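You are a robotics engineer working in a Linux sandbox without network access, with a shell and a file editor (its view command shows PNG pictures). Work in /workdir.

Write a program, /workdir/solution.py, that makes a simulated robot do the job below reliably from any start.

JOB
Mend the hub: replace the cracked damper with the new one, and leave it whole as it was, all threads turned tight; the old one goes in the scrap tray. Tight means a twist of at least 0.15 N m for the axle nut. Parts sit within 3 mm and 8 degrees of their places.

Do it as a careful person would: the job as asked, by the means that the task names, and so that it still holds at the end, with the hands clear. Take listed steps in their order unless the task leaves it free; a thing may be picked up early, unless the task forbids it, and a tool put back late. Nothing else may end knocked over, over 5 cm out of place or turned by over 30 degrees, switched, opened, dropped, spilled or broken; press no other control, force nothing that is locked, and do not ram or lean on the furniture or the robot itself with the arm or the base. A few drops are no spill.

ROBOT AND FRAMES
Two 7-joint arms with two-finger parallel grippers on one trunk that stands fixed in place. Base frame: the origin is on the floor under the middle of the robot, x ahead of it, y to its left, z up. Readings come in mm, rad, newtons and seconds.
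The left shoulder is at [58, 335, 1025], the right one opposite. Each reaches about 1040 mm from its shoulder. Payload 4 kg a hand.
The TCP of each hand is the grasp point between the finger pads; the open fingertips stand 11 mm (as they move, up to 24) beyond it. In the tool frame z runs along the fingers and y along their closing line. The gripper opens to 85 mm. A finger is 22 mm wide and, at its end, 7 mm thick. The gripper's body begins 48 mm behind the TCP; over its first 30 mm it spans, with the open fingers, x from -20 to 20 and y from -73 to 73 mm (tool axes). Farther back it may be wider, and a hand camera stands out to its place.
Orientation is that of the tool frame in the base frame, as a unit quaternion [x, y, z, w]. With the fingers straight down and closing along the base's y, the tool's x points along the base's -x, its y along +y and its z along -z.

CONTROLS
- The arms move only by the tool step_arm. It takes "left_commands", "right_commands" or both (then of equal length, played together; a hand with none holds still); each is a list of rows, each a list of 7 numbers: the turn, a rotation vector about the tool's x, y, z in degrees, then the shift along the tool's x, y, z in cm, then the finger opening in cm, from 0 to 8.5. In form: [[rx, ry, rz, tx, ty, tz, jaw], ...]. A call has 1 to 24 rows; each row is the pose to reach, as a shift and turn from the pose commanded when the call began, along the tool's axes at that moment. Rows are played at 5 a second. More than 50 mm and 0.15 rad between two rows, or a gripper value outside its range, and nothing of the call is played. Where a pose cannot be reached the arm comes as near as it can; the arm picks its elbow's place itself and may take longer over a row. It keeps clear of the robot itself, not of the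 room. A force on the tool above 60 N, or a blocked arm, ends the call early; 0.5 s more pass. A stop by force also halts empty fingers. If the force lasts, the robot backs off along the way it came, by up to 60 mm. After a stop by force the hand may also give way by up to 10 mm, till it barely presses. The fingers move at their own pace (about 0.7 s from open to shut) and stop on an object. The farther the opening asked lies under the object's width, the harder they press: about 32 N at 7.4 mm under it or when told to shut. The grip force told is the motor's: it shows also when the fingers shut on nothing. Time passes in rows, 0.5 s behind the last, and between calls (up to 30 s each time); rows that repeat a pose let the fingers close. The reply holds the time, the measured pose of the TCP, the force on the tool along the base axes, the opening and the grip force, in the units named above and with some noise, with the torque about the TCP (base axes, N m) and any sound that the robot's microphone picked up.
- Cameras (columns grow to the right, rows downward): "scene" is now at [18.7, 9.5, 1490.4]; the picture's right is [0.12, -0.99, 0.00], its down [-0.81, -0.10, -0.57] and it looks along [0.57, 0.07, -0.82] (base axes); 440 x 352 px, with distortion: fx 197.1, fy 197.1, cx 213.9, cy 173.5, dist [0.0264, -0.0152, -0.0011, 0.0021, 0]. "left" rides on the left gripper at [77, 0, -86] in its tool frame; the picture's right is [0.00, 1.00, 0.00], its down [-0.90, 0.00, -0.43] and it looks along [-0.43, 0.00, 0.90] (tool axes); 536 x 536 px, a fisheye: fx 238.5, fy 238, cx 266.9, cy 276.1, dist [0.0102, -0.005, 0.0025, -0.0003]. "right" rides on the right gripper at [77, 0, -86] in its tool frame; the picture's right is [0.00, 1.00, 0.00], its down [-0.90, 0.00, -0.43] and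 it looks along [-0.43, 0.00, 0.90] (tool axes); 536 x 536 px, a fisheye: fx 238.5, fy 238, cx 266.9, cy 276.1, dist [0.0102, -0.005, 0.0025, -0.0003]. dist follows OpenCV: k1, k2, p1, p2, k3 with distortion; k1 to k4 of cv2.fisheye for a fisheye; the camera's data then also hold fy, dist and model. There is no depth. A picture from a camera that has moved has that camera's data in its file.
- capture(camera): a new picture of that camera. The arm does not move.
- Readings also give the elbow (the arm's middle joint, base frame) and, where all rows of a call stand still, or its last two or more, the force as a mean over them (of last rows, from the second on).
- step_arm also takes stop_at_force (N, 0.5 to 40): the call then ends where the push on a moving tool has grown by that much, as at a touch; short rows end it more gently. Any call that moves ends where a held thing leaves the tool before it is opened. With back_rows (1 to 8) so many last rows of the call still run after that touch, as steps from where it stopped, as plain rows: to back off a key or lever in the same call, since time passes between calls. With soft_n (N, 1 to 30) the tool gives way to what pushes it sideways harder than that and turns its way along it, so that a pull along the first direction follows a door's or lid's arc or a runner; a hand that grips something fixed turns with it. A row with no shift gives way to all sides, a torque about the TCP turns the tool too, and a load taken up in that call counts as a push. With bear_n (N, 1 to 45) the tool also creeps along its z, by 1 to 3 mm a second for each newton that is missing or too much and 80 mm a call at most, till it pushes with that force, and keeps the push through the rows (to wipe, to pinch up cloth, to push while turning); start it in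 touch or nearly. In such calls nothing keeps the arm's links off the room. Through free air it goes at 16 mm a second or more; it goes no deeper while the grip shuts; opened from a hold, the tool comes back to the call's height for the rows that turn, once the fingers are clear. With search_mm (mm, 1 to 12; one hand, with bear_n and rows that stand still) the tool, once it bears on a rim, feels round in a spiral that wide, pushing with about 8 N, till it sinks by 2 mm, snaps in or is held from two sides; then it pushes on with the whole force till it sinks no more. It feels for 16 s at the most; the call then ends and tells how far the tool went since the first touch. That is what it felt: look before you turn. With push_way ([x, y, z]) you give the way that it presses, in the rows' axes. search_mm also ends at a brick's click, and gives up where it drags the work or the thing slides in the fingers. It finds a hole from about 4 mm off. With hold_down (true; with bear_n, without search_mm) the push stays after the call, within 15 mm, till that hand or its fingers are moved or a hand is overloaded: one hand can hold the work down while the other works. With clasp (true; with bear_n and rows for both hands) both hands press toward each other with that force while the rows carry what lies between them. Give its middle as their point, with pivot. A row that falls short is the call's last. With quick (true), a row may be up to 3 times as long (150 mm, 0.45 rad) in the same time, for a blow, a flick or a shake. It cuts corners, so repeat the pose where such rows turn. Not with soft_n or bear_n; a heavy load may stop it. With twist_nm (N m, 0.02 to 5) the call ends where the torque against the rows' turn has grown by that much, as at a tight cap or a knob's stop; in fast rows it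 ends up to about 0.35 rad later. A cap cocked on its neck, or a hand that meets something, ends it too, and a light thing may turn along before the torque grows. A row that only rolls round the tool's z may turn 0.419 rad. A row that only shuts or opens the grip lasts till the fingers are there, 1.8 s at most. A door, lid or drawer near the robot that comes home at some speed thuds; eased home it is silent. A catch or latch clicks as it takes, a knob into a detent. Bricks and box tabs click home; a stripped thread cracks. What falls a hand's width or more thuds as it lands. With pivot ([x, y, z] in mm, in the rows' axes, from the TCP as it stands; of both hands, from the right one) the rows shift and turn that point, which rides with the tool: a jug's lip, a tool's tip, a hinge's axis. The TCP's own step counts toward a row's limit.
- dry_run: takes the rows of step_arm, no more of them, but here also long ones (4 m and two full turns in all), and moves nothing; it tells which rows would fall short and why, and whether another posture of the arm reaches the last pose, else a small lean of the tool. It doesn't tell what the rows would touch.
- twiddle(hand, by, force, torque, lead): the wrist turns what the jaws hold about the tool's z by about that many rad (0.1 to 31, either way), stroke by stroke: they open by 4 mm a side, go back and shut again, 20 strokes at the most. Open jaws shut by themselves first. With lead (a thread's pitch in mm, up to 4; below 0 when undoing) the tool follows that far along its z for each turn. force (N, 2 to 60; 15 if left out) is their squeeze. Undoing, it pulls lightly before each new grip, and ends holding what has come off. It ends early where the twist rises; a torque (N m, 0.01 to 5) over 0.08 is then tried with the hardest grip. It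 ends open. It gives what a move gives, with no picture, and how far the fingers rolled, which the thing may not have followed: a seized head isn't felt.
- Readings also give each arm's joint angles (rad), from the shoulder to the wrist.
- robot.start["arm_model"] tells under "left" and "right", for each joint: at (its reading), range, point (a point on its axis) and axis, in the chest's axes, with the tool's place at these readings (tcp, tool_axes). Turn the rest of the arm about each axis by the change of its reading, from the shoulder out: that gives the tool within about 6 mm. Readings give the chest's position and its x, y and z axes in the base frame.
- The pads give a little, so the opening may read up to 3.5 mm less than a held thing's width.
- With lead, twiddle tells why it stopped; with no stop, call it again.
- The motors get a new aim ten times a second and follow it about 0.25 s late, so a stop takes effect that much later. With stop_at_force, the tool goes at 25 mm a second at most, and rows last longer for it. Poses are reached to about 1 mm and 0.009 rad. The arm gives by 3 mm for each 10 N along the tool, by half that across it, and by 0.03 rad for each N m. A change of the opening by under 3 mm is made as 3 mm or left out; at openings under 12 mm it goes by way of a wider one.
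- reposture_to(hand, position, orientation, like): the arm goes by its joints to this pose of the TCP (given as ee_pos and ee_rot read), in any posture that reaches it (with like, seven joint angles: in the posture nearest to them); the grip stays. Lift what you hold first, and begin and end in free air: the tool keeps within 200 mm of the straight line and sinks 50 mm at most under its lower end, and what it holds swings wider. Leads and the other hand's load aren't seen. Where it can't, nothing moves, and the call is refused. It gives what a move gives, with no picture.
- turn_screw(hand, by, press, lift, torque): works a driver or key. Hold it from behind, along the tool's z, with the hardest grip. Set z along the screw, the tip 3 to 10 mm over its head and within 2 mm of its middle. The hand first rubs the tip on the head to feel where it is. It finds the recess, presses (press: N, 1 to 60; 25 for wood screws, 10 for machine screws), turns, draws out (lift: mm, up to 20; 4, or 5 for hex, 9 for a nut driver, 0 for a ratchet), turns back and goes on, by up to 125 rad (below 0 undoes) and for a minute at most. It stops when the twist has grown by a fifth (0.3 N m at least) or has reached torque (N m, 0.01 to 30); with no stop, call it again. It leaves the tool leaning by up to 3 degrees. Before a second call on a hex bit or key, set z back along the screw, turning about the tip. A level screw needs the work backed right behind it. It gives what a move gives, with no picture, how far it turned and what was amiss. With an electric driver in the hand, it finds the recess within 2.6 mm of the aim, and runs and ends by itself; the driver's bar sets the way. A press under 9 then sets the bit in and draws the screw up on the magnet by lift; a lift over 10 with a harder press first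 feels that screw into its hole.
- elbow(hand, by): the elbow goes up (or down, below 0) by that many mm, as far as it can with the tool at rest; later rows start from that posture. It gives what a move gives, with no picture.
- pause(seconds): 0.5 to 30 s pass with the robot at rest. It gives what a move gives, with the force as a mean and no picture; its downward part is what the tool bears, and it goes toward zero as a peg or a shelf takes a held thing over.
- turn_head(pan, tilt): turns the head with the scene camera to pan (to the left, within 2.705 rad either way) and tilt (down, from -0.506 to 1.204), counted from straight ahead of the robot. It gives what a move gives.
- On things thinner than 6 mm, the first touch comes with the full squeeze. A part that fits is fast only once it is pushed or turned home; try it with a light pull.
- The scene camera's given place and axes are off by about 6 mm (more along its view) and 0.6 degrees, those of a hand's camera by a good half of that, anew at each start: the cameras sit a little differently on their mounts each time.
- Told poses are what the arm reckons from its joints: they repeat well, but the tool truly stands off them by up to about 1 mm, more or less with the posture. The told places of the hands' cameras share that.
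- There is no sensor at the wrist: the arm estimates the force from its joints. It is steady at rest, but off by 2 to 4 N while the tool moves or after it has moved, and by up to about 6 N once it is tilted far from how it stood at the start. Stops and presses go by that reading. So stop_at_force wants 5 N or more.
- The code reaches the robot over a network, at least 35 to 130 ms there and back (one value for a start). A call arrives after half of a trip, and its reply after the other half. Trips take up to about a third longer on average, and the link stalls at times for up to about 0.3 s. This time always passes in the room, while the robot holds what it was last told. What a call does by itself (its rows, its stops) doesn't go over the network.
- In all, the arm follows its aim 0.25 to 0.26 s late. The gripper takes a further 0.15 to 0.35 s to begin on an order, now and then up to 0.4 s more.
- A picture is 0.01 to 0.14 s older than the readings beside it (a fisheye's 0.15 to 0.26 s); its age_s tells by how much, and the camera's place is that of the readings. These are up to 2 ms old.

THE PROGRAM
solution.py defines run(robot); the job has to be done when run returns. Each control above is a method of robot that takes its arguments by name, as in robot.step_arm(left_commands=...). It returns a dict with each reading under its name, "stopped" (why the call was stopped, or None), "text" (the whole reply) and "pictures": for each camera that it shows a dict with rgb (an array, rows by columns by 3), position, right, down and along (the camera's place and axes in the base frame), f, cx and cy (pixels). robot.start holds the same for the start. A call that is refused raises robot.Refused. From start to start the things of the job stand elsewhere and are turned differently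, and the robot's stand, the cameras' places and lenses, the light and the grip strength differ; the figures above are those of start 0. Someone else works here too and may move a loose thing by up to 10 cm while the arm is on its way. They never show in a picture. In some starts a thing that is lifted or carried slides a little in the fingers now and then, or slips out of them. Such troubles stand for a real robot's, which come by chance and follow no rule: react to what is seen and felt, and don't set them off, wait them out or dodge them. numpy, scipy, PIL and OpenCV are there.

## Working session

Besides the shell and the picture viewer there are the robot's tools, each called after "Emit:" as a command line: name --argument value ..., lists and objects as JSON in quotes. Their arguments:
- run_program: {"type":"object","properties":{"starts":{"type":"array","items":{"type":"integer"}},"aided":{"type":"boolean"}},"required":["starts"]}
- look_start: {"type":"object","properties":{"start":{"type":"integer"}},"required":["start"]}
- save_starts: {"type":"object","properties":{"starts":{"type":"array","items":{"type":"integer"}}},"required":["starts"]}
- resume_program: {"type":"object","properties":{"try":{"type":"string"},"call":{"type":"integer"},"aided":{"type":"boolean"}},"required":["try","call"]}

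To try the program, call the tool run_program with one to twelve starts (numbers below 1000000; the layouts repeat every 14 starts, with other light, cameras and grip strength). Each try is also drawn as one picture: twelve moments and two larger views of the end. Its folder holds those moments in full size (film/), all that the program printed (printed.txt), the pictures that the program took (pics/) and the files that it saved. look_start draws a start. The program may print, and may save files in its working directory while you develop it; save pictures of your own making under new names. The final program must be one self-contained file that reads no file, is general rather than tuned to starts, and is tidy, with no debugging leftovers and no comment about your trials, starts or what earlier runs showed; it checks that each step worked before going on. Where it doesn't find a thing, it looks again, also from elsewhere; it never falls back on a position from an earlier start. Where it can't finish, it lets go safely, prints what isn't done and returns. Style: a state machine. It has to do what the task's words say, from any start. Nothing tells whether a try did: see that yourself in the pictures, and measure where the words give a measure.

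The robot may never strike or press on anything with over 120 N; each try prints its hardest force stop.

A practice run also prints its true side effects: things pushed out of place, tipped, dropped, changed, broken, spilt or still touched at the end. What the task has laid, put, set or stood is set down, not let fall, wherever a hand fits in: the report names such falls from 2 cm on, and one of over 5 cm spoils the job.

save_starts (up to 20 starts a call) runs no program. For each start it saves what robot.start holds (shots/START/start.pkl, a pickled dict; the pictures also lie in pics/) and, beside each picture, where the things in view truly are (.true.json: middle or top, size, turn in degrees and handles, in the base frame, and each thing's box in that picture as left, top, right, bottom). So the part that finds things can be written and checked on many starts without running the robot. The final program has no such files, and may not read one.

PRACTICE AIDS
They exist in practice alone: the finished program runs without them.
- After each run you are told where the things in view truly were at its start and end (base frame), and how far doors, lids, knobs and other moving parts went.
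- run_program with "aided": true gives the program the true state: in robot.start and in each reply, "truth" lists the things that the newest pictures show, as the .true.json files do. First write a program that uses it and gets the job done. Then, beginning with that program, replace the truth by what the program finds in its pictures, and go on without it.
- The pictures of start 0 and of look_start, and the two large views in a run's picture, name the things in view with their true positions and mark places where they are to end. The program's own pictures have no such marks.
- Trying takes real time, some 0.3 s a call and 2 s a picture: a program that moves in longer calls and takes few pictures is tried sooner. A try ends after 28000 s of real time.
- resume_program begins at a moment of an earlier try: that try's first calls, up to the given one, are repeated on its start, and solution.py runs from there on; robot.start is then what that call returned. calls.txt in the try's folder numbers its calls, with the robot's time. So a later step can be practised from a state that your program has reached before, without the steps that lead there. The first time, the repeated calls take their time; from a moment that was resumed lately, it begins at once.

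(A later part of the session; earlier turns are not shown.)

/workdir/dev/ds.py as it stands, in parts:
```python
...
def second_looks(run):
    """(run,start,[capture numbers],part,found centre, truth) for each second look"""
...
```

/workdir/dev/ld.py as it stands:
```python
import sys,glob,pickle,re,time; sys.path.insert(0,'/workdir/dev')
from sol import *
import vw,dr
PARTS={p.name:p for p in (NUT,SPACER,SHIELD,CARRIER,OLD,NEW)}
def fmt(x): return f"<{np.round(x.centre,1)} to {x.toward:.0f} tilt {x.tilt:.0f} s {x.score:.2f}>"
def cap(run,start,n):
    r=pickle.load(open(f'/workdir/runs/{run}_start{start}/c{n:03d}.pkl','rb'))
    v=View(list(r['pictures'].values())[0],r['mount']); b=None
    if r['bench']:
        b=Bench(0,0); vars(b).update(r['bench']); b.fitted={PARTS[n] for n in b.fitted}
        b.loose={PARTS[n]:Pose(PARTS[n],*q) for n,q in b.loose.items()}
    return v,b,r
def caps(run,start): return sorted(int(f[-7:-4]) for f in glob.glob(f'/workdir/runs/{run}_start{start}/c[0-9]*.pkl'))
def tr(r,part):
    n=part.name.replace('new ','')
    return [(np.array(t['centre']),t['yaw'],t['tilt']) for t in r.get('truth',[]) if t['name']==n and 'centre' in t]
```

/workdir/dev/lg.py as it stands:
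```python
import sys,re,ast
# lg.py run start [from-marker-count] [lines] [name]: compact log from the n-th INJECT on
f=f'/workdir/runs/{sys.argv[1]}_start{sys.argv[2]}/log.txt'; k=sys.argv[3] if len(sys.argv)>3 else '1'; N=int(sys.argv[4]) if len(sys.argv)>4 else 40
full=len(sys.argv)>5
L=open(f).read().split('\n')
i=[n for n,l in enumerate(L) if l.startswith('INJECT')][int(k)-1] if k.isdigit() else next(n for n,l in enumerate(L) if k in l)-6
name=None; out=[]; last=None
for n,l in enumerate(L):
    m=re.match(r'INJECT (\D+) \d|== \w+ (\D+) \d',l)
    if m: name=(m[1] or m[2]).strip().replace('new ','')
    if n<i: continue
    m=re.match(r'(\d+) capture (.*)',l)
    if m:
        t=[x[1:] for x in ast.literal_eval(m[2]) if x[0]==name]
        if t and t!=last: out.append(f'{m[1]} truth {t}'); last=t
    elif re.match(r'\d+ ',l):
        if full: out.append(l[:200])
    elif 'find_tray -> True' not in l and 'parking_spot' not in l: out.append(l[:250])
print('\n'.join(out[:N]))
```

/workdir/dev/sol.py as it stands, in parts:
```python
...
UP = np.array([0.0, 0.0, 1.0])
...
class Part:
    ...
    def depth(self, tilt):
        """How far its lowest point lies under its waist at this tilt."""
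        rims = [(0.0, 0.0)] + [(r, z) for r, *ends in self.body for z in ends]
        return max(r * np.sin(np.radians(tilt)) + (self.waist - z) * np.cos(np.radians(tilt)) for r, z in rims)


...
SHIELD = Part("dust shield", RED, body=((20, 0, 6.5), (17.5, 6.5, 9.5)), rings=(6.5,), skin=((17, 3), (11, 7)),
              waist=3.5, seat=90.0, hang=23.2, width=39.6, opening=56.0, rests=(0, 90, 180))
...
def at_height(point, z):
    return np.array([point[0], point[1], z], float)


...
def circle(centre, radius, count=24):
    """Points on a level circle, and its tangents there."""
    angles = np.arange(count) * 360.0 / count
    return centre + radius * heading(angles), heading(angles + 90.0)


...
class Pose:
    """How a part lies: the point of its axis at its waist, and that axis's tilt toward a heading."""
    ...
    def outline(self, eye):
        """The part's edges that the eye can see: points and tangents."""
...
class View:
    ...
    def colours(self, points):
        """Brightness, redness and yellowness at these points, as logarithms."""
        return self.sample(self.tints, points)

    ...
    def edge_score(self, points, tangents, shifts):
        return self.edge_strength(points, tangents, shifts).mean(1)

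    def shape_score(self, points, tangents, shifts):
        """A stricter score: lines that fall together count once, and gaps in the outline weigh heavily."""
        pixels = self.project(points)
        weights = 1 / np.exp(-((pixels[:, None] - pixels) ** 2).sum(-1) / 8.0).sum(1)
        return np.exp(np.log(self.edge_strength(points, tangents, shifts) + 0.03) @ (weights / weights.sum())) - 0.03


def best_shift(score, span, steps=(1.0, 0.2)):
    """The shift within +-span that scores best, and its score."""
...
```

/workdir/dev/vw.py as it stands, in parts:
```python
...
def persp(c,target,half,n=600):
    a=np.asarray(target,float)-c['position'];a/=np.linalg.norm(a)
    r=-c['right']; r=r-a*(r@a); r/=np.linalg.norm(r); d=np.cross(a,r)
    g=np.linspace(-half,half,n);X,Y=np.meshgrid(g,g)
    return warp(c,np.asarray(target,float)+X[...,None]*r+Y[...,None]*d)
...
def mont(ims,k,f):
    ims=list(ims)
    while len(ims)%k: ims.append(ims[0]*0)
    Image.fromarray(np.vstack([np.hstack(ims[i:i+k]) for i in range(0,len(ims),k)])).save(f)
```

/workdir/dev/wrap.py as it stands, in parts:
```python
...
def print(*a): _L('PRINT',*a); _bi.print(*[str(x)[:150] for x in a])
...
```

```bash
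cd /workdir; python3 dev/lg.py 018 1 "== fit dust shield" 75 full | cut -c1-210 | grep -v "^== \(survey\|recover\)" | head -64; grep -h "feel_for_hole" runs/018_*/log.txt | wc -l; grep -h "^== fit" runs/018_*/log.txt | wc -l
```

```text
335 step_arm left 882.2 [622.4, 133.5, 762.4] F [0.6, -0.6, 0.9] Tz 0.08 w 56.4 0.0 j [0.01, 1.26, -0.01, 0.92, -2.15] el 1263.0 []
   . feel_down (762.70) -> 762.40 0.0s
336 step_arm left 883.9 [622.5, 133.5, 762.7] F [0.6, -0.7, 0.8] Tz 0.08 w 40.1 29.8 j [0.01, 1.26, -0.01, 0.92, -2.15] el 1263.0 []
337 step_arm left 885.5 [622.4, 133.4, 783.1] F [1.5, -0.7, -0.9] Tz 0.0 w 40.1 29.7 j [0.01, 1.25, -0.01, 0.96, -2.15] el 1274.0 []
338 step_arm left 888.4 [622.6, 133.6, 906.9] F [0.4, -0.4, -1.1] Tz -0.08 w 40.1 29.5 j [-0.0, 1.12, 0.0, 1.23, -2.16] el 1320.0 []
   . lift (dust shield) -> None 0.0s
== fit dust shield 338
339 step_arm left 893.6 [662.1, 23.1, 906.3] F [1.5, 0.8, 0.5] Tz 0.05 w 40.1 29.6 j [-0.49, 0.59, 0.43, 1.53, 0.17] el 1226.1 []
340 step_arm left 894.6 [662.2, 23.3, 906.5] F [1.4, 0.7, 0.5] Tz 0.05 w 40.1 29.8 j [-0.49, 0.59, 0.43, 1.53, 0.17] el 1226.1 []
341 step_arm left 897.5 [661.6, 24.3, 890.1] F [-0.4, 1.2, 0.2] Tz 0.01 w 40.1 29.9 j [-0.49, 0.63, 0.43, 1.49, 0.16] el 1223.9 []
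   . feel_down (890.70) -> 890.10 0.0s
342 step_arm left 899.3 [661.6, 24.3, 873.9] F [1.1, 2.0, 2.0] Tz 0.14 w 40.1 29.4 j [-0.48, 0.67, 0.43, 1.45, 0.15] el 1220.0 []
   . feel_down (872.70) -> 873.90 0.0s
343 step_arm left 900.8 [661.5, 24.3, 873.9] F [1.7, 0.6, 0.6] Tz 0.15 w 40.1 29.3 j [-0.48, 0.67, 0.43, 1.44, 0.16] el 1220.9 ['stopped in row 4 (left hand): the force on the tool changed by as much 
344 step_arm left 902.2 [661.5, 24.3, 873.9] F [2.1, -0.4, 0.8] Tz 0.09 w 40.1 30.0 j [-0.48, 0.67, 0.43, 1.44, 0.16] el 1220.9 ['stopped in row 4 (left hand): the force on the tool changed by as much
   . feel_down (848.70) -> 873.90 0.0s
PRINT fit: the dust shield stopped 21 mm short of its seat
345 step_arm left 903.5 [661.8, 23.2, 906.4] F [0.7, -0.3, -0.4] Tz 0.05 w 40.1 30.1 j [-0.48, 0.59, 0.42, 1.53, 0.18] el 1227.0 []
== park dust shield 345
346 step_arm left 906.2 [568.0, -72.9, 907.0] F [1.9, 1.3, -1.4] Tz -0.06 w 40.1 29.8 j [-0.64, 0.81, 0.53, 1.44, 0.93] el 1252.1 []
347 step_arm left 907.7 [568.7, -72.6, 835.3] F [1.7, -0.3, -0.2] Tz -0.11 w 40.1 29.8 j [-0.64, 0.92, 0.58, 1.29, 0.88] el 1227.0 []
348 truth [([568.0, -75.0, 818.0], -105.0, 0)]
349 step_arm left 909.0 [568.1, -72.4, 797.5] F [0.6, -0.3, -0.1] Tz -0.07 w 40.1 29.5 j [-0.62, 0.95, 0.59, 1.22, 0.87] el 1211.2 []
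350 step_arm left 911.1 [567.8, -72.9, 773.9] F [0.5, -0.1, -0.6] Tz -0.02 w 40.1 30.2 j [-0.61, 0.97, 0.6, 1.18, 0.86] el 1199.8 []
   . feel_down (773.70) -> 773.90 0.0s
351 step_arm left 914.1 [568.4, -73.2, 762.8] F [1.9, -0.3, -0.1] Tz -0.07 w 40.1 29.6 j [-0.6, 0.97, 0.6, 1.16, 0.86] el 1194.0 ['stopped in row 12 (left hand): the force on the tool changed by as mu
352 step_arm left 915.7 [569.4, -74.1, 762.8] F [1.8, 0.4, -0.2] Tz -0.03 w 40.1 29.6 j [-0.6, 0.96, 0.6, 1.16, 0.86] el 1193.1 ['stopped in row 5 (left hand): the force on the tool changed by as much
   . feel_down (757.70) -> 762.80 0.0s
353 step_arm left 916.9 [569.3, -74.1, 762.7] F [1.8, 0.4, -1.0] Tz -0.03 w 56.8 0.0 j [-0.6, 0.96, 0.6, 1.16, 0.86] el 1193.1 []
354 step_arm left 918.5 [568.9, -73.8, 812.6] F [1.4, 0.4, -1.4] Tz -0.04 w 56.8 0.2 j [-0.62, 0.93, 0.57, 1.25, 0.88] el 1217.9 []
355 truth [([569.0, -76.0, 745.0], -105.0, 0)]
   . see_standing (dust shield, [567.9 -72.7 739.5], 8.00) -> <dust shield [569.2 -76.2 743. ] to 0 tilt 0 s 0.30> 0.0s
   . note (<dust shield [569.2 -76.2 743. ] to 0 tilt 0 s 0.30>) -> None 0.0s
   . set_down ([567.9 -72.7 739.5]) -> True 0.0s
== fetch dust shield 355
356 step_arm left 920.2 [569.4, -73.8, 916.1] F [1.1, 0.2, -0.7] Tz -0.12 w 56.8 0.1 j [-0.63, 0.78, 0.52, 1.47, 0.94] el 1253.0 []
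357 step_arm left 921.1 [570.0, -77.1, 915.3] F [1.4, 0.0, 0.1] Tz -0.12 w 56.8 0.0 j [-0.63, 0.76, 0.52, 1.48, 0.94] el 1249.9 []
358 step_arm left 923.1 [570.2, -77.1, 812.2] F [2.0, 0.5, 0.2] Tz 0.04 w 56.8 0.1 j [-0.62, 0.91, 0.57, 1.26, 0.88] el 1213.8 []
   . see_standing (dust shield, [569.2 -76.2 739.5], 12.00) -> <dust shield [568.9 -76.2 743. ] to 0 tilt 0 s 0.31> 0.0s
   . note (<dust shield [568.9 -76.2 743. ] to 0 tilt 0 s 0.31>) -> None 0.0s
360 step_arm left 924.4 [569.8, -76.3, 777.7] F [0.5, -0.2, -0.5] Tz 0.14 w 56.8 0.1 j [-0.6, 0.94, 0.59, 1.19, 0.87] el 1199.9 []
361 step_arm left 926.5 [569.9, -76.6, 762.9] F [0.1, 0.6, 0.8] Tz 0.09 w 56.8 0.0 j [-0.59, 0.95, 0.59, 1.17, 0.87] el 1192.0 []
   . feel_down (762.70) -> 762.90 0.0s
362 step_arm left 928.4 [570.0, -76.6, 763.1] F [0.1, 0.6, 0.9] Tz 0.09 w 40.1 29.6 j [-0.59, 0.95, 0.59, 1.17, 0.87] el 1192.0 []
363 step_arm left 930.0 [569.7, -77.1, 782.4] F [-0.3, 0.5, -1.7] Tz -0.12 w 40.1 30.3 j [-0.6, 0.94, 0.58, 1.2, 0.87] el 1202.0 []
364 step_arm left 933.0 [569.5, -77.1, 906.2] F [0.6, -0.2, -1.0] Tz -0.06 w 40.1 30.2 j [-0.62, 0.78, 0.52, 1.45, 0.94] el 1248.9 []
   . lift (dust shield) -> None 0.0s
== fit dust shield 364
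365 step_arm left 935.5 [662.2, 22.6, 906.3] F [0.3, -0.3, -0.9] Tz 0.06 w 40.1 29.6 j [-0.45, 0.58, 0.4, 1.53, 0.18] el 1225.9 []
366 step_arm left 936.5 [662.3, 22.7, 907.0] F [0.1, 0.2, -1.4] Tz 0.04 w 40.1 29.8 j [-0.45, 0.58, 0.4, 1.53, 0.18] el 1225.9 []
367 step_arm left 939.5 [662.6, 22.9, 890.8] F [0.7, -0.6, 0.2] Tz 0.11 w 40.1 29.7 j [-0.45, 0.62, 0.4, 1.49, 0.18] el 1223.1 []
   . feel_down (890.70) -> 890.80 0.0s
368 step_arm left 941.2 [662.4, 23.0, 872.5] F [2.3, 0.2, 0.7] Tz 0.17 w 40.1 30.2 j [-0.45, 0.66, 0.4, 1.45, 0.17] el 1219.9 []
   . feel_down (872.70) -> 872.50 0.0s
369 step_arm left 945.3 [662.9, 22.9, 853.4] F [1.5, 0.1, 1.2] Tz 0.01 w 40.1 29.3 j [-0.44, 0.7, 0.4, 1.4, 0.16] el 1215.0 ['stopped in row 17 (left hand): the force on the tool changed by as much as
370 step_arm left 947.0 [663.0, 22.7, 853.3] F [1.4, 0.0, 0.7] Tz -0.04 w 40.1 29.9 j [-0.44, 0.69, 0.4, 1.4, 0.16] el 1215.0 ['stopped in row 5 (left hand): the force on the tool changed by as much a
   . feel_down (848.70) -> 853.30 0.0s
371 step_arm left 948.4 [663.1, 22.7, 853.3] F [1.4, -0.1, 0.4] Tz -0.04 w 56.8 0.2 j [-0.44, 0.69, 0.4, 1.4, 0.16] el 1215.0 []
== feel_seat dust shield 371
372 step_arm left 949.8 [663.1, 22.9, 874.2] F [1.6, 0.0, -1.4] Tz -0.11 w 56.8 0.2 j [-0.44, 0.66, 0.39, 1.44, 0.17] el 1221.1 []
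373 step_arm left 951.0 [663.1, 22.9, 874.1] F [1.7, 0.1, -1.5] Tz -0.11 w 16.7 0.1 j [-0.44, 0.66, 0.39, 1.44, 0.17] el 1221.1 []
374 step_arm left 953.2 [663.3, 22.6, 864.5] F [1.9, 0.6, 2.0] Tz -0.03 w 16.7 0.1 j [-0.44, 0.67, 0.39, 1.42, 0.17] el 1218.1 ['stopped in row 9 (left hand): the force on the tool changed by as much 
375 step_arm left 954.9 [663.2, 22.7, 864.5] F [1.6, 0.2, 1.6] Tz -0.01 w 16.7 0.1 j [-0.44, 0.67, 0.39, 1.42, 0.17] el 1218.1 ['stopped in row 5 (left hand): the force on the tool changed by as much 
   . feel_down (858.00) -> 864.50 0.0s
3
14
```

```bash
cd /workdir; python3 dev/lg.py 018 1 "== fetch dust shield" 12 | cut -c1-210;  python3 dev/lg.py 018 1 "== fetch axle spacer 3" 50 full | cut -c1-170 | grep -v "^== \(survey\|recover\)" | tail -44
```

```text
   . feel_down (848.50) -> 854.30 0.0s
== fetch dust shield 329
333 truth [([623.0, 134.0, 745.0], 104.0, 0)]
   . see_standing (dust shield, [622.7 133.7 739.5], 12.00) -> <dust shield [622.7 133.7 743. ] to 0 tilt 0 s 0.41> 0.0s
   . note (<dust shield [622.7 133.7 743. ] to 0 tilt 0 s 0.41>) -> None 0.0s
   . feel_down (762.70) -> 762.40 0.0s
   . lift (dust shield) -> None 0.0s
== fit dust shield 338
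   . feel_down (890.70) -> 890.10 0.0s
   . feel_down (872.70) -> 873.90 0.0s
   . feel_down (848.70) -> 873.90 0.0s
PRINT fit: the dust shield stopped 21 mm short of its seat
376 step_arm left 955.9 [663.2, 22.7, 873.9] F [1.7, -0.3, -0.6] Tz -0.03 w 16.7 0.0 j [-0.44, 0.66, 0.39, 1.44, 0.18] el 1221.0 []
== fetch axle spacer 376
377 step_arm left 957.1 [663.1, 22.9, 914.9] F [1.8, -0.1, -1.0] Tz -0.02 w 16.7 0.0 j [-0.43, 0.56, 0.38, 1.55, 0.2] el 1227.8 []
378 step_arm left 959.5 [409.3, 17.8, 914.7] F [2.0, -0.3, -0.4] Tz 0.02 w 40.9 0.1 j [-0.58, 1.62, 0.36, 1.04, 0.01] el 1379.1 []
379 step_arm left 961.4 [409.5, 18.3, 813.8] F [1.2, 0.2, 0.0] Tz 0.01 w 40.9 0.1 j [-0.48, 1.74, 0.45, 0.79, -0.07] el 1342.1 []
380 truth [([410.0, 17.0, 753.0], 174.0, 0)]
   . see_standing (axle spacer, [409.   18.5 739.5], 12.00) -> <axle spacer [409.8  18.2 748.8] to 0 tilt 0 s 0.34> 0.0s
   . note (<axle spacer [409.8  18.2 748.8] to 0 tilt 0 s 0.34>) -> None 0.0s
381 step_arm left 962.7 [410.6, 17.6, 786.7] F [0.6, 0.5, 0.0] Tz -0.04 w 40.9 0.0 j [-0.45, 1.75, 0.48, 0.73, -0.09] el 1328.9 []
382 step_arm left 965.3 [410.6, 17.2, 765.8] F [0.7, 0.9, 4.2] Tz -0.02 w 40.9 0.9 j [-0.43, 1.76, 0.5, 0.68, -0.11] el 1318.0 []
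   . feel_down (765.00) -> 765.80 0.0s
383 step_arm left 966.6 [411.4, 16.3, 767.4] F [1.6, 0.1, 6.9] Tz -0.04 w 25.3 29.8 j [-0.43, 1.75, 0.5, 0.69, -0.1] el 1318.0 []
384 step_arm left 968.2 [410.3, 17.5, 784.6] F [1.7, 0.5, -2.3] Tz 0.09 w 25.3 30.0 j [-0.45, 1.75, 0.48, 0.73, -0.09] el 1327.0 []
385 step_arm left 971.2 [410.4, 18.0, 909.0] F [2.9, 0.6, -1.4] Tz -0.06 w 25.3 29.9 j [-0.58, 1.62, 0.36, 1.04, 0.01] el 1377.1 []
   . lift (axle spacer) -> None 0.0s
== fit axle spacer 385
386 step_arm left 974.1 [662.1, 22.9, 908.5] F [1.9, 1.0, -2.0] Tz -0.02 w 25.3 29.9 j [-0.41, 0.59, 0.36, 1.53, 0.2] el 1230.1 []
387 step_arm left 975.1 [662.0, 23.0, 908.6] F [1.8, 0.9, -2.2] Tz -0.04 w 25.3 30.2 j [-0.42, 0.59, 0.36, 1.52, 0.2] el 1230.1 []
388 step_arm left 977.4 [662.3, 22.7, 901.5] F [1.6, -1.2, 1.5] Tz 0.05 w 25.3 29.7 j [-0.41, 0.6, 0.36, 1.51, 0.2] el 1229.1 ['stopped in row 8 (left hand): the force on
389 step_arm left 979.0 [662.2, 22.9, 901.5] F [1.4, -0.9, 1.6] Tz 0.05 w 25.3 29.8 j [-0.41, 0.61, 0.36, 1.51, 0.2] el 1229.1 ['stopped in row 5 (left hand): the force o
   . feel_down (893.00) -> 901.50 0.0s
390 step_arm left 996.2 [667.5, 24.5, 901.4] F [0.2, 1.9, 6.2] Tz -0.1 w 25.3 29.4 j [-0.39, 0.57, 0.35, 1.52, 0.21] el 1224.1 ['the left tool went since the first touch:
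   . feel_for_hole () -> 901.40 0.0s
391 step_arm left 997.8 [667.1, 23.8, 901.5] F [1.4, 0.2, 0.3] Tz -0.06 w 25.3 29.8 j [-0.39, 0.57, 0.34, 1.52, 0.21] el 1224.1 ['stopped in row 5 (left hand): the force 
392 step_arm left 999.4 [666.9, 23.9, 901.5] F [1.9, 0.4, 0.7] Tz -0.05 w 25.3 29.7 j [-0.39, 0.57, 0.34, 1.52, 0.21] el 1224.0 ['stopped in row 5 (left hand): the force 
   . feel_down (861.40) -> 901.50 0.0s
PRINT fit: the axle spacer stopped 36 mm short of its seat
393 step_arm left 1000.3 [667.0, 23.0, 908.5] F [2.1, -0.7, -2.0] Tz -0.01 w 25.3 29.8 j [-0.39, 0.55, 0.34, 1.54, 0.22] el 1224.0 []
== park axle spacer 393
394 step_arm left 1003.3 [557.7, -48.5, 909.2] F [2.5, -0.3, -1.6] Tz -0.01 w 25.3 29.7 j [-0.62, 0.94, 0.5, 1.38, 1.19] el 1274.1 []
395 step_arm left 1004.9 [557.3, -47.7, 837.9] F [2.2, -0.2, -1.0] Tz 0.01 w 25.3 30.1 j [-0.61, 1.04, 0.55, 1.23, 1.14] el 1250.1 []
396 truth [([559.0, -48.0, 824.0], 113.0, 0)]
397 step_arm left 1006.1 [557.2, -48.8, 800.0] F [1.5, -0.2, -1.2] Tz 0.04 w 25.3 30.3 j [-0.6, 1.08, 0.56, 1.16, 1.13] el 1233.2 []
398 step_arm left 1008.1 [557.2, -48.6, 775.6] F [2.1, 0.2, -1.3] Tz -0.01 w 25.3 29.5 j [-0.58, 1.09, 0.57, 1.11, 1.12] el 1221.9 []
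   . feel_down (776.00) -> 775.60 0.0s
399 step_arm left 1010.7 [557.9, -48.9, 767.5] F [1.3, 0.4, 0.9] Tz 0.04 w 25.3 30.3 j [-0.58, 1.09, 0.58, 1.09, 1.12] el 1218.0 ['stopped in row 10 (left hand): the forc
400 step_arm left 1012.2 [558.4, -49.2, 767.5] F [0.8, 1.0, 1.3] Tz 0.04 w 25.3 29.6 j [-0.58, 1.09, 0.58, 1.1, 1.12] el 1217.1 ['stopped in row 5 (left hand): the force 
   . feel_down (760.00) -> 767.50 0.0s
401 step_arm left 1013.5 [557.4, -48.9, 767.4] F [1.0, 0.9, 0.5] Tz 0.01 w 40.5 0.1 j [-0.58, 1.1, 0.58, 1.09, 1.12] el 1217.9 []
402 step_arm left 1015.1 [557.7, -48.1, 814.8] F [0.3, -0.6, -0.4] Tz 0.01 w 40.5 0.1 j [-0.59, 1.06, 0.55, 1.18, 1.14] el 1240.9 []
403 truth [([559.0, -50.0, 753.0], 114.0, 0)]
   . see_standing (axle spacer, [557.4 -47.9 739.5], 8.00) -> <axle spacer [559.2 -48.6 748.8] to 0 tilt 0 s 0.37> 0.0s
   . note (<axle spacer [559.2 -48.6 748.8] to 0 tilt 0 s 0.37>) -> None 0.0s
   . set_down ([557.4 -47.9 739.5]) -> True 0.0s
```

```bash
cd /workdir; grep "capture" runs/018_start1/log.txt | grep -o "^[0-9]* \|('axle spacer'[^)]*)" | paste -sd' ' | sed 's/ \([0-9]*\)  (/\n\1 (/g' | cut -c1-90 | awk '{k=$4 $5 $6 $7 $8; if(k!=p) print; p=k}' | head -30; python3 dev/lg.py 018 1 2 60 full | cut -c1-170 | grep -A22 "== fetch"|head -40; cat > dev/t8.py <<'E'
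from ld import *
ims=[]
def add(run,s,n,c,half=40):
    v,b,r=cap(run,s,n); ims.append(vw.persp(v.picture,c,half,350))
add('018',1,380,[410,17,753],35); add('018',1,403,[559,-50,753],35); add('018',1,396,[559,-48,824],35)
vw.mont(ims,3,'dev/o.png')
E
python3 dev/t8.py
```

```text
6 ('axle spacer', [663.0, 23.0, 850.0], -45.0, 0)
111 ('axle spacer', [464.0, -53.0, 753.0], -152.0, 0)
132 ('axle spacer', [409.0, 18.0, 822.0], 174.0, 0)
139 ('axle spacer', [410.0, 18.0, 753.0], 174.0, 0)
202 ('axle spacer', [410.0, 17.0, 753.0], 174.0, 0)
396 ('axle spacer', [559.0, -48.0, 824.0], 113.0, 0)
403 ('axle spacer', [559.0, -50.0, 753.0], 114.0, 0)
423 ('axle spacer', [560.0, -49.0, 823.0], 114.0, 1)
430 ('axle spacer', [560.0, -49.0, 753.0], 114.0, 0)
450 ('axle spacer', [559.0, -50.0, 824.0], 114.0, 1)
457 ('axle spacer', [559.0, -51.0, 753.0], 114.0, 0)
== fetch axle spacer 121
122 step_arm left 467.5 [462.8, -52.7, 915.4] F [0.7, -1.7, -0.3] Tz -0.05 w 40.1 0.1 j [-0.65, 1.27, 0.47, 1.23, -0.56] el 1326.0 []
123 step_arm left 469.2 [462.8, -53.1, 819.2] F [1.0, -1.1, 0.4] Tz -0.1 w 40.1 0.0 j [-0.62, 1.39, 0.56, 1.03, -0.63] el 1288.1 []
   . see_standing (axle spacer, [462.6 -53.3 743.5], 12.00) -> <axle spacer [464.6 -53.  752.8] to 0 tilt 0 s 0.36> 0.0s
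   . note (<axle spacer [464.6 -53.  752.8] to 0 tilt 0 s 0.36>) -> None 0.0s
125 step_arm left 470.5 [464.3, -53.2, 791.1] F [2.1, 0.1, 1.5] Tz 0.05 w 40.1 0.0 j [-0.59, 1.4, 0.57, 0.97, -0.64] el 1274.9 []
126 step_arm left 473.1 [464.9, -53.0, 769.2] F [0.9, -0.1, 0.6] Tz 0.03 w 40.1 0.1 j [-0.57, 1.41, 0.59, 0.93, -0.65] el 1264.0 []
   . feel_down (769.00) -> 769.20 0.0s
127 step_arm left 478.6 [464.9, -53.0, 769.6] F [1.0, 0.0, 1.1] Tz 0.02 w 25.3 29.8 j [-0.57, 1.41, 0.59, 0.93, -0.65] el 1264.0 []
128 step_arm left 480.2 [465.2, -53.2, 788.8] F [0.1, -0.7, -2.3] Tz -0.02 w 25.3 29.9 j [-0.58, 1.4, 0.57, 0.96, -0.64] el 1274.0 []
129 step_arm left 483.2 [464.6, -53.2, 909.2] F [-0.1, -0.9, -2.4] Tz -0.15 w 25.3 28.8 j [-0.66, 1.28, 0.48, 1.23, -0.57] el 1322.1 []
   . lift (axle spacer) -> None 0.0s
== park axle spacer 129
130 step_arm left 485.0 [409.7, 16.2, 909.1] F [0.5, -0.2, -1.4] Tz -0.01 w 25.3 29.3 j [-0.85, 1.61, 0.56, 1.11, -0.16] el 1356.1 []
131 step_arm left 486.6 [409.1, 16.2, 837.4] F [0.9, -0.7, -0.1] Tz -0.01 w 25.3 30.3 j [-0.76, 1.7, 0.64, 0.94, -0.23] el 1331.0 []
132 truth [([409.0, 18.0, 822.0], 174.0, 0)]
133 step_arm left 487.8 [409.6, 16.3, 799.5] F [0.9, 1.1, -2.0] Tz -0.12 w 25.3 29.6 j [-0.7, 1.73, 0.69, 0.85, -0.27] el 1314.0 []
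134 step_arm left 489.8 [409.0, 16.4, 775.8] F [0.3, 0.5, -1.1] Tz -0.16 w 25.3 29.3 j [-0.67, 1.75, 0.72, 0.8, -0.3] el 1302.0 []
   . feel_down (776.00) -> 775.80 0.0s
135 step_arm left 492.0 [409.7, 15.5, 769.6] F [0.9, 0.9, 1.1] Tz -0.1 w 25.3 29.9 j [-0.66, 1.75, 0.73, 0.79, -0.3] el 1298.9 ['stopped in row 8 (left hand): the force o
136 step_arm left 493.3 [409.8, 15.8, 769.6] F [1.1, 0.8, 1.0] Tz -0.09 w 25.3 30.2 j [-0.66, 1.75, 0.73, 0.79, -0.3] el 1298.9 ['stopped in row 4 (left hand): the force 
   . feel_down (760.00) -> 769.60 0.0s
137 step_arm left 494.4 [409.8, 15.7, 769.6] F [0.9, 0.6, 0.5] Tz -0.1 w 40.5 0.1 j [-0.66, 1.75, 0.73, 0.79, -0.3] el 1298.9 []
```

View /workdir/dev/o.png

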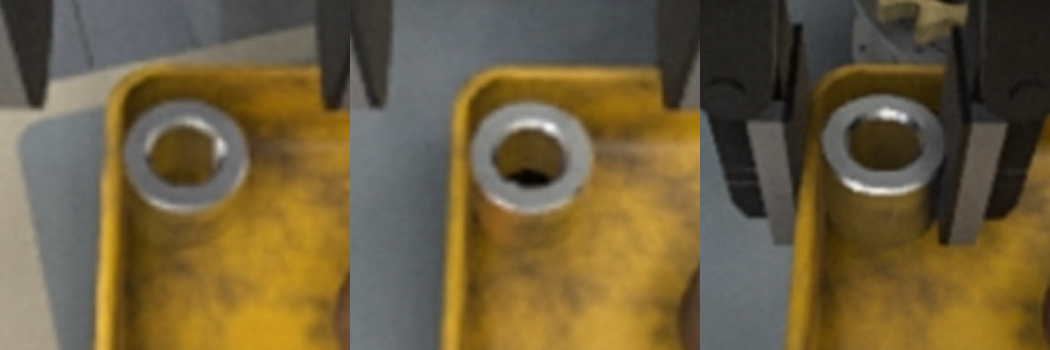

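```bash
cd /workdir; cat > dev/t9.py <<'E'
from ds import *
rows=[]
for run,s,ns,p,c,tilt,sc,t in second_looks('018'):
    if p is not SHIELD or not t or t[0][2]>750 or t[0][2]<700: continue
    C=[cap(run,s,n) for n in ns]; V=[x[0] for x in C]; b=C[0][1]
    res=[]
    def sc(tilt,kind):
        pose=Pose(SHIELD,at_height(c,b.origin[2]+SHIELD.depth(tilt)),0,tilt)
        def f(sh):
            tot=0
            for v in V:
                P,T=pose.outline(v.eye); loc=(P-pose.foot)@pose.axes; r=np.hypot(loc[:,0],loc[:,1])
                keep=np.abs(r-17.5)>0.1 if kind==0 else np.abs(r-17.5)+np.abs(loc[:,2]-6.5)>0.1
                tot=tot+v.shape_score(P[keep],T[keep],sh)
            return tot/3
        sh,s_=best_shift(f,(2,2,0),(1,0.25)); return s_,pose.centre+sh
    (a,ca),(f,cf)=sc(0,0),sc(180,0)
    # ring edge at r=17.5 on the upper face, and tint step across it
    top=at_height(ca,b.origin[2]+9.5)
    ring=[np.mean([v.edge_score(*circle(top,r,36),np.zeros((1,3)))[0] for v in V]) for r in (12,15.5,16.5,17.5)]
    step=[]
    for v in V:
        i=v.colours(circle(top,15,48)[0]); o=v.colours(circle(top-1.0*UP,18.5,48)[0]); step.append(np.abs(i-o)[:,:2].mean(0))
    rows.append((t[2],s,round(a/f,3),np.round(ring,2),np.round(np.mean(step,0),3)))
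for r in sorted(rows,key=lambda r:r[:2])[::2]: print(*r)
E
timeout 500 python3 dev/t9.py
```

```text
0 2 1.038 [0.07 0.23 0.34 0.43] [0.197 0.17 ]
0 2 1.035 [0.07 0.25 0.36 0.43] [0.243 0.193]
0 2 1.037 [0.06 0.24 0.35 0.42] [0.226 0.187]
0 2 1.019 [0.07 0.26 0.37 0.43] [0.227 0.158]
0 3 1.034 [0.06 0.24 0.35 0.39] [0.25  0.156]
0 3 1.027 [0.05 0.25 0.36 0.41] [0.214 0.176]
0 3 1.027 [0.05 0.26 0.37 0.42] [0.222 0.191]
0 3 1.028 [0.06 0.26 0.36 0.41] [0.235 0.17 ]
0 4 1.045 [0.05 0.26 0.36 0.43] [0.246 0.219]
0 4 1.037 [0.05 0.26 0.36 0.43] [0.225 0.204]
0 4 1.043 [0.05 0.25 0.35 0.43] [0.229 0.217]
0 4 1.036 [0.05 0.25 0.35 0.42] [0.222 0.197]
0 5 1.021 [0.05 0.26 0.37 0.42] [0.256 0.188]
0 5 1.014 [0.05 0.25 0.35 0.41] [0.237 0.154]
0 5 1.016 [0.05 0.24 0.34 0.41] [0.229 0.159]
0 5 1.032 [0.05 0.24 0.33 0.42] [0.202 0.204]
180 2 0.996 [0.07 0.1  0.17 0.31] [0.083 0.138]
180 2 0.981 [0.08 0.1  0.17 0.31] [0.072 0.129]
180 2 0.998 [0.07 0.09 0.16 0.3 ] [0.078 0.127]
180 2 0.997 [0.08 0.09 0.16 0.31] [0.074 0.125]
180 3 0.998 [0.06 0.08 0.16 0.3 ] [0.07 0.13]
180 3 1.0 [0.06 0.09 0.16 0.3 ] [0.069 0.13 ]
180 3 0.994 [0.06 0.08 0.15 0.29] [0.06 0.12]
180 4 0.997 [0.06 0.09 0.16 0.28] [0.068 0.132]
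180 4 1.015 [0.06 0.09 0.17 0.29] [0.089 0.154]
180 4 1.006 [0.06 0.1  0.18 0.31] [0.085 0.153]
180 4 1.003 [0.05 0.09 0.17 0.3 ] [0.083 0.153]
180 5 0.99 [0.06 0.09 0.16 0.3 ] [0.07  0.133]
180 5 0.98 [0.06 0.09 0.16 0.31] [0.067 0.134]
180 5 0.989 [0.06 0.09 0.16 0.3 ] [0.077 0.141]
180 5 0.998 [0.06 0.1  0.18 0.31] [0.079 0.15 ]
```

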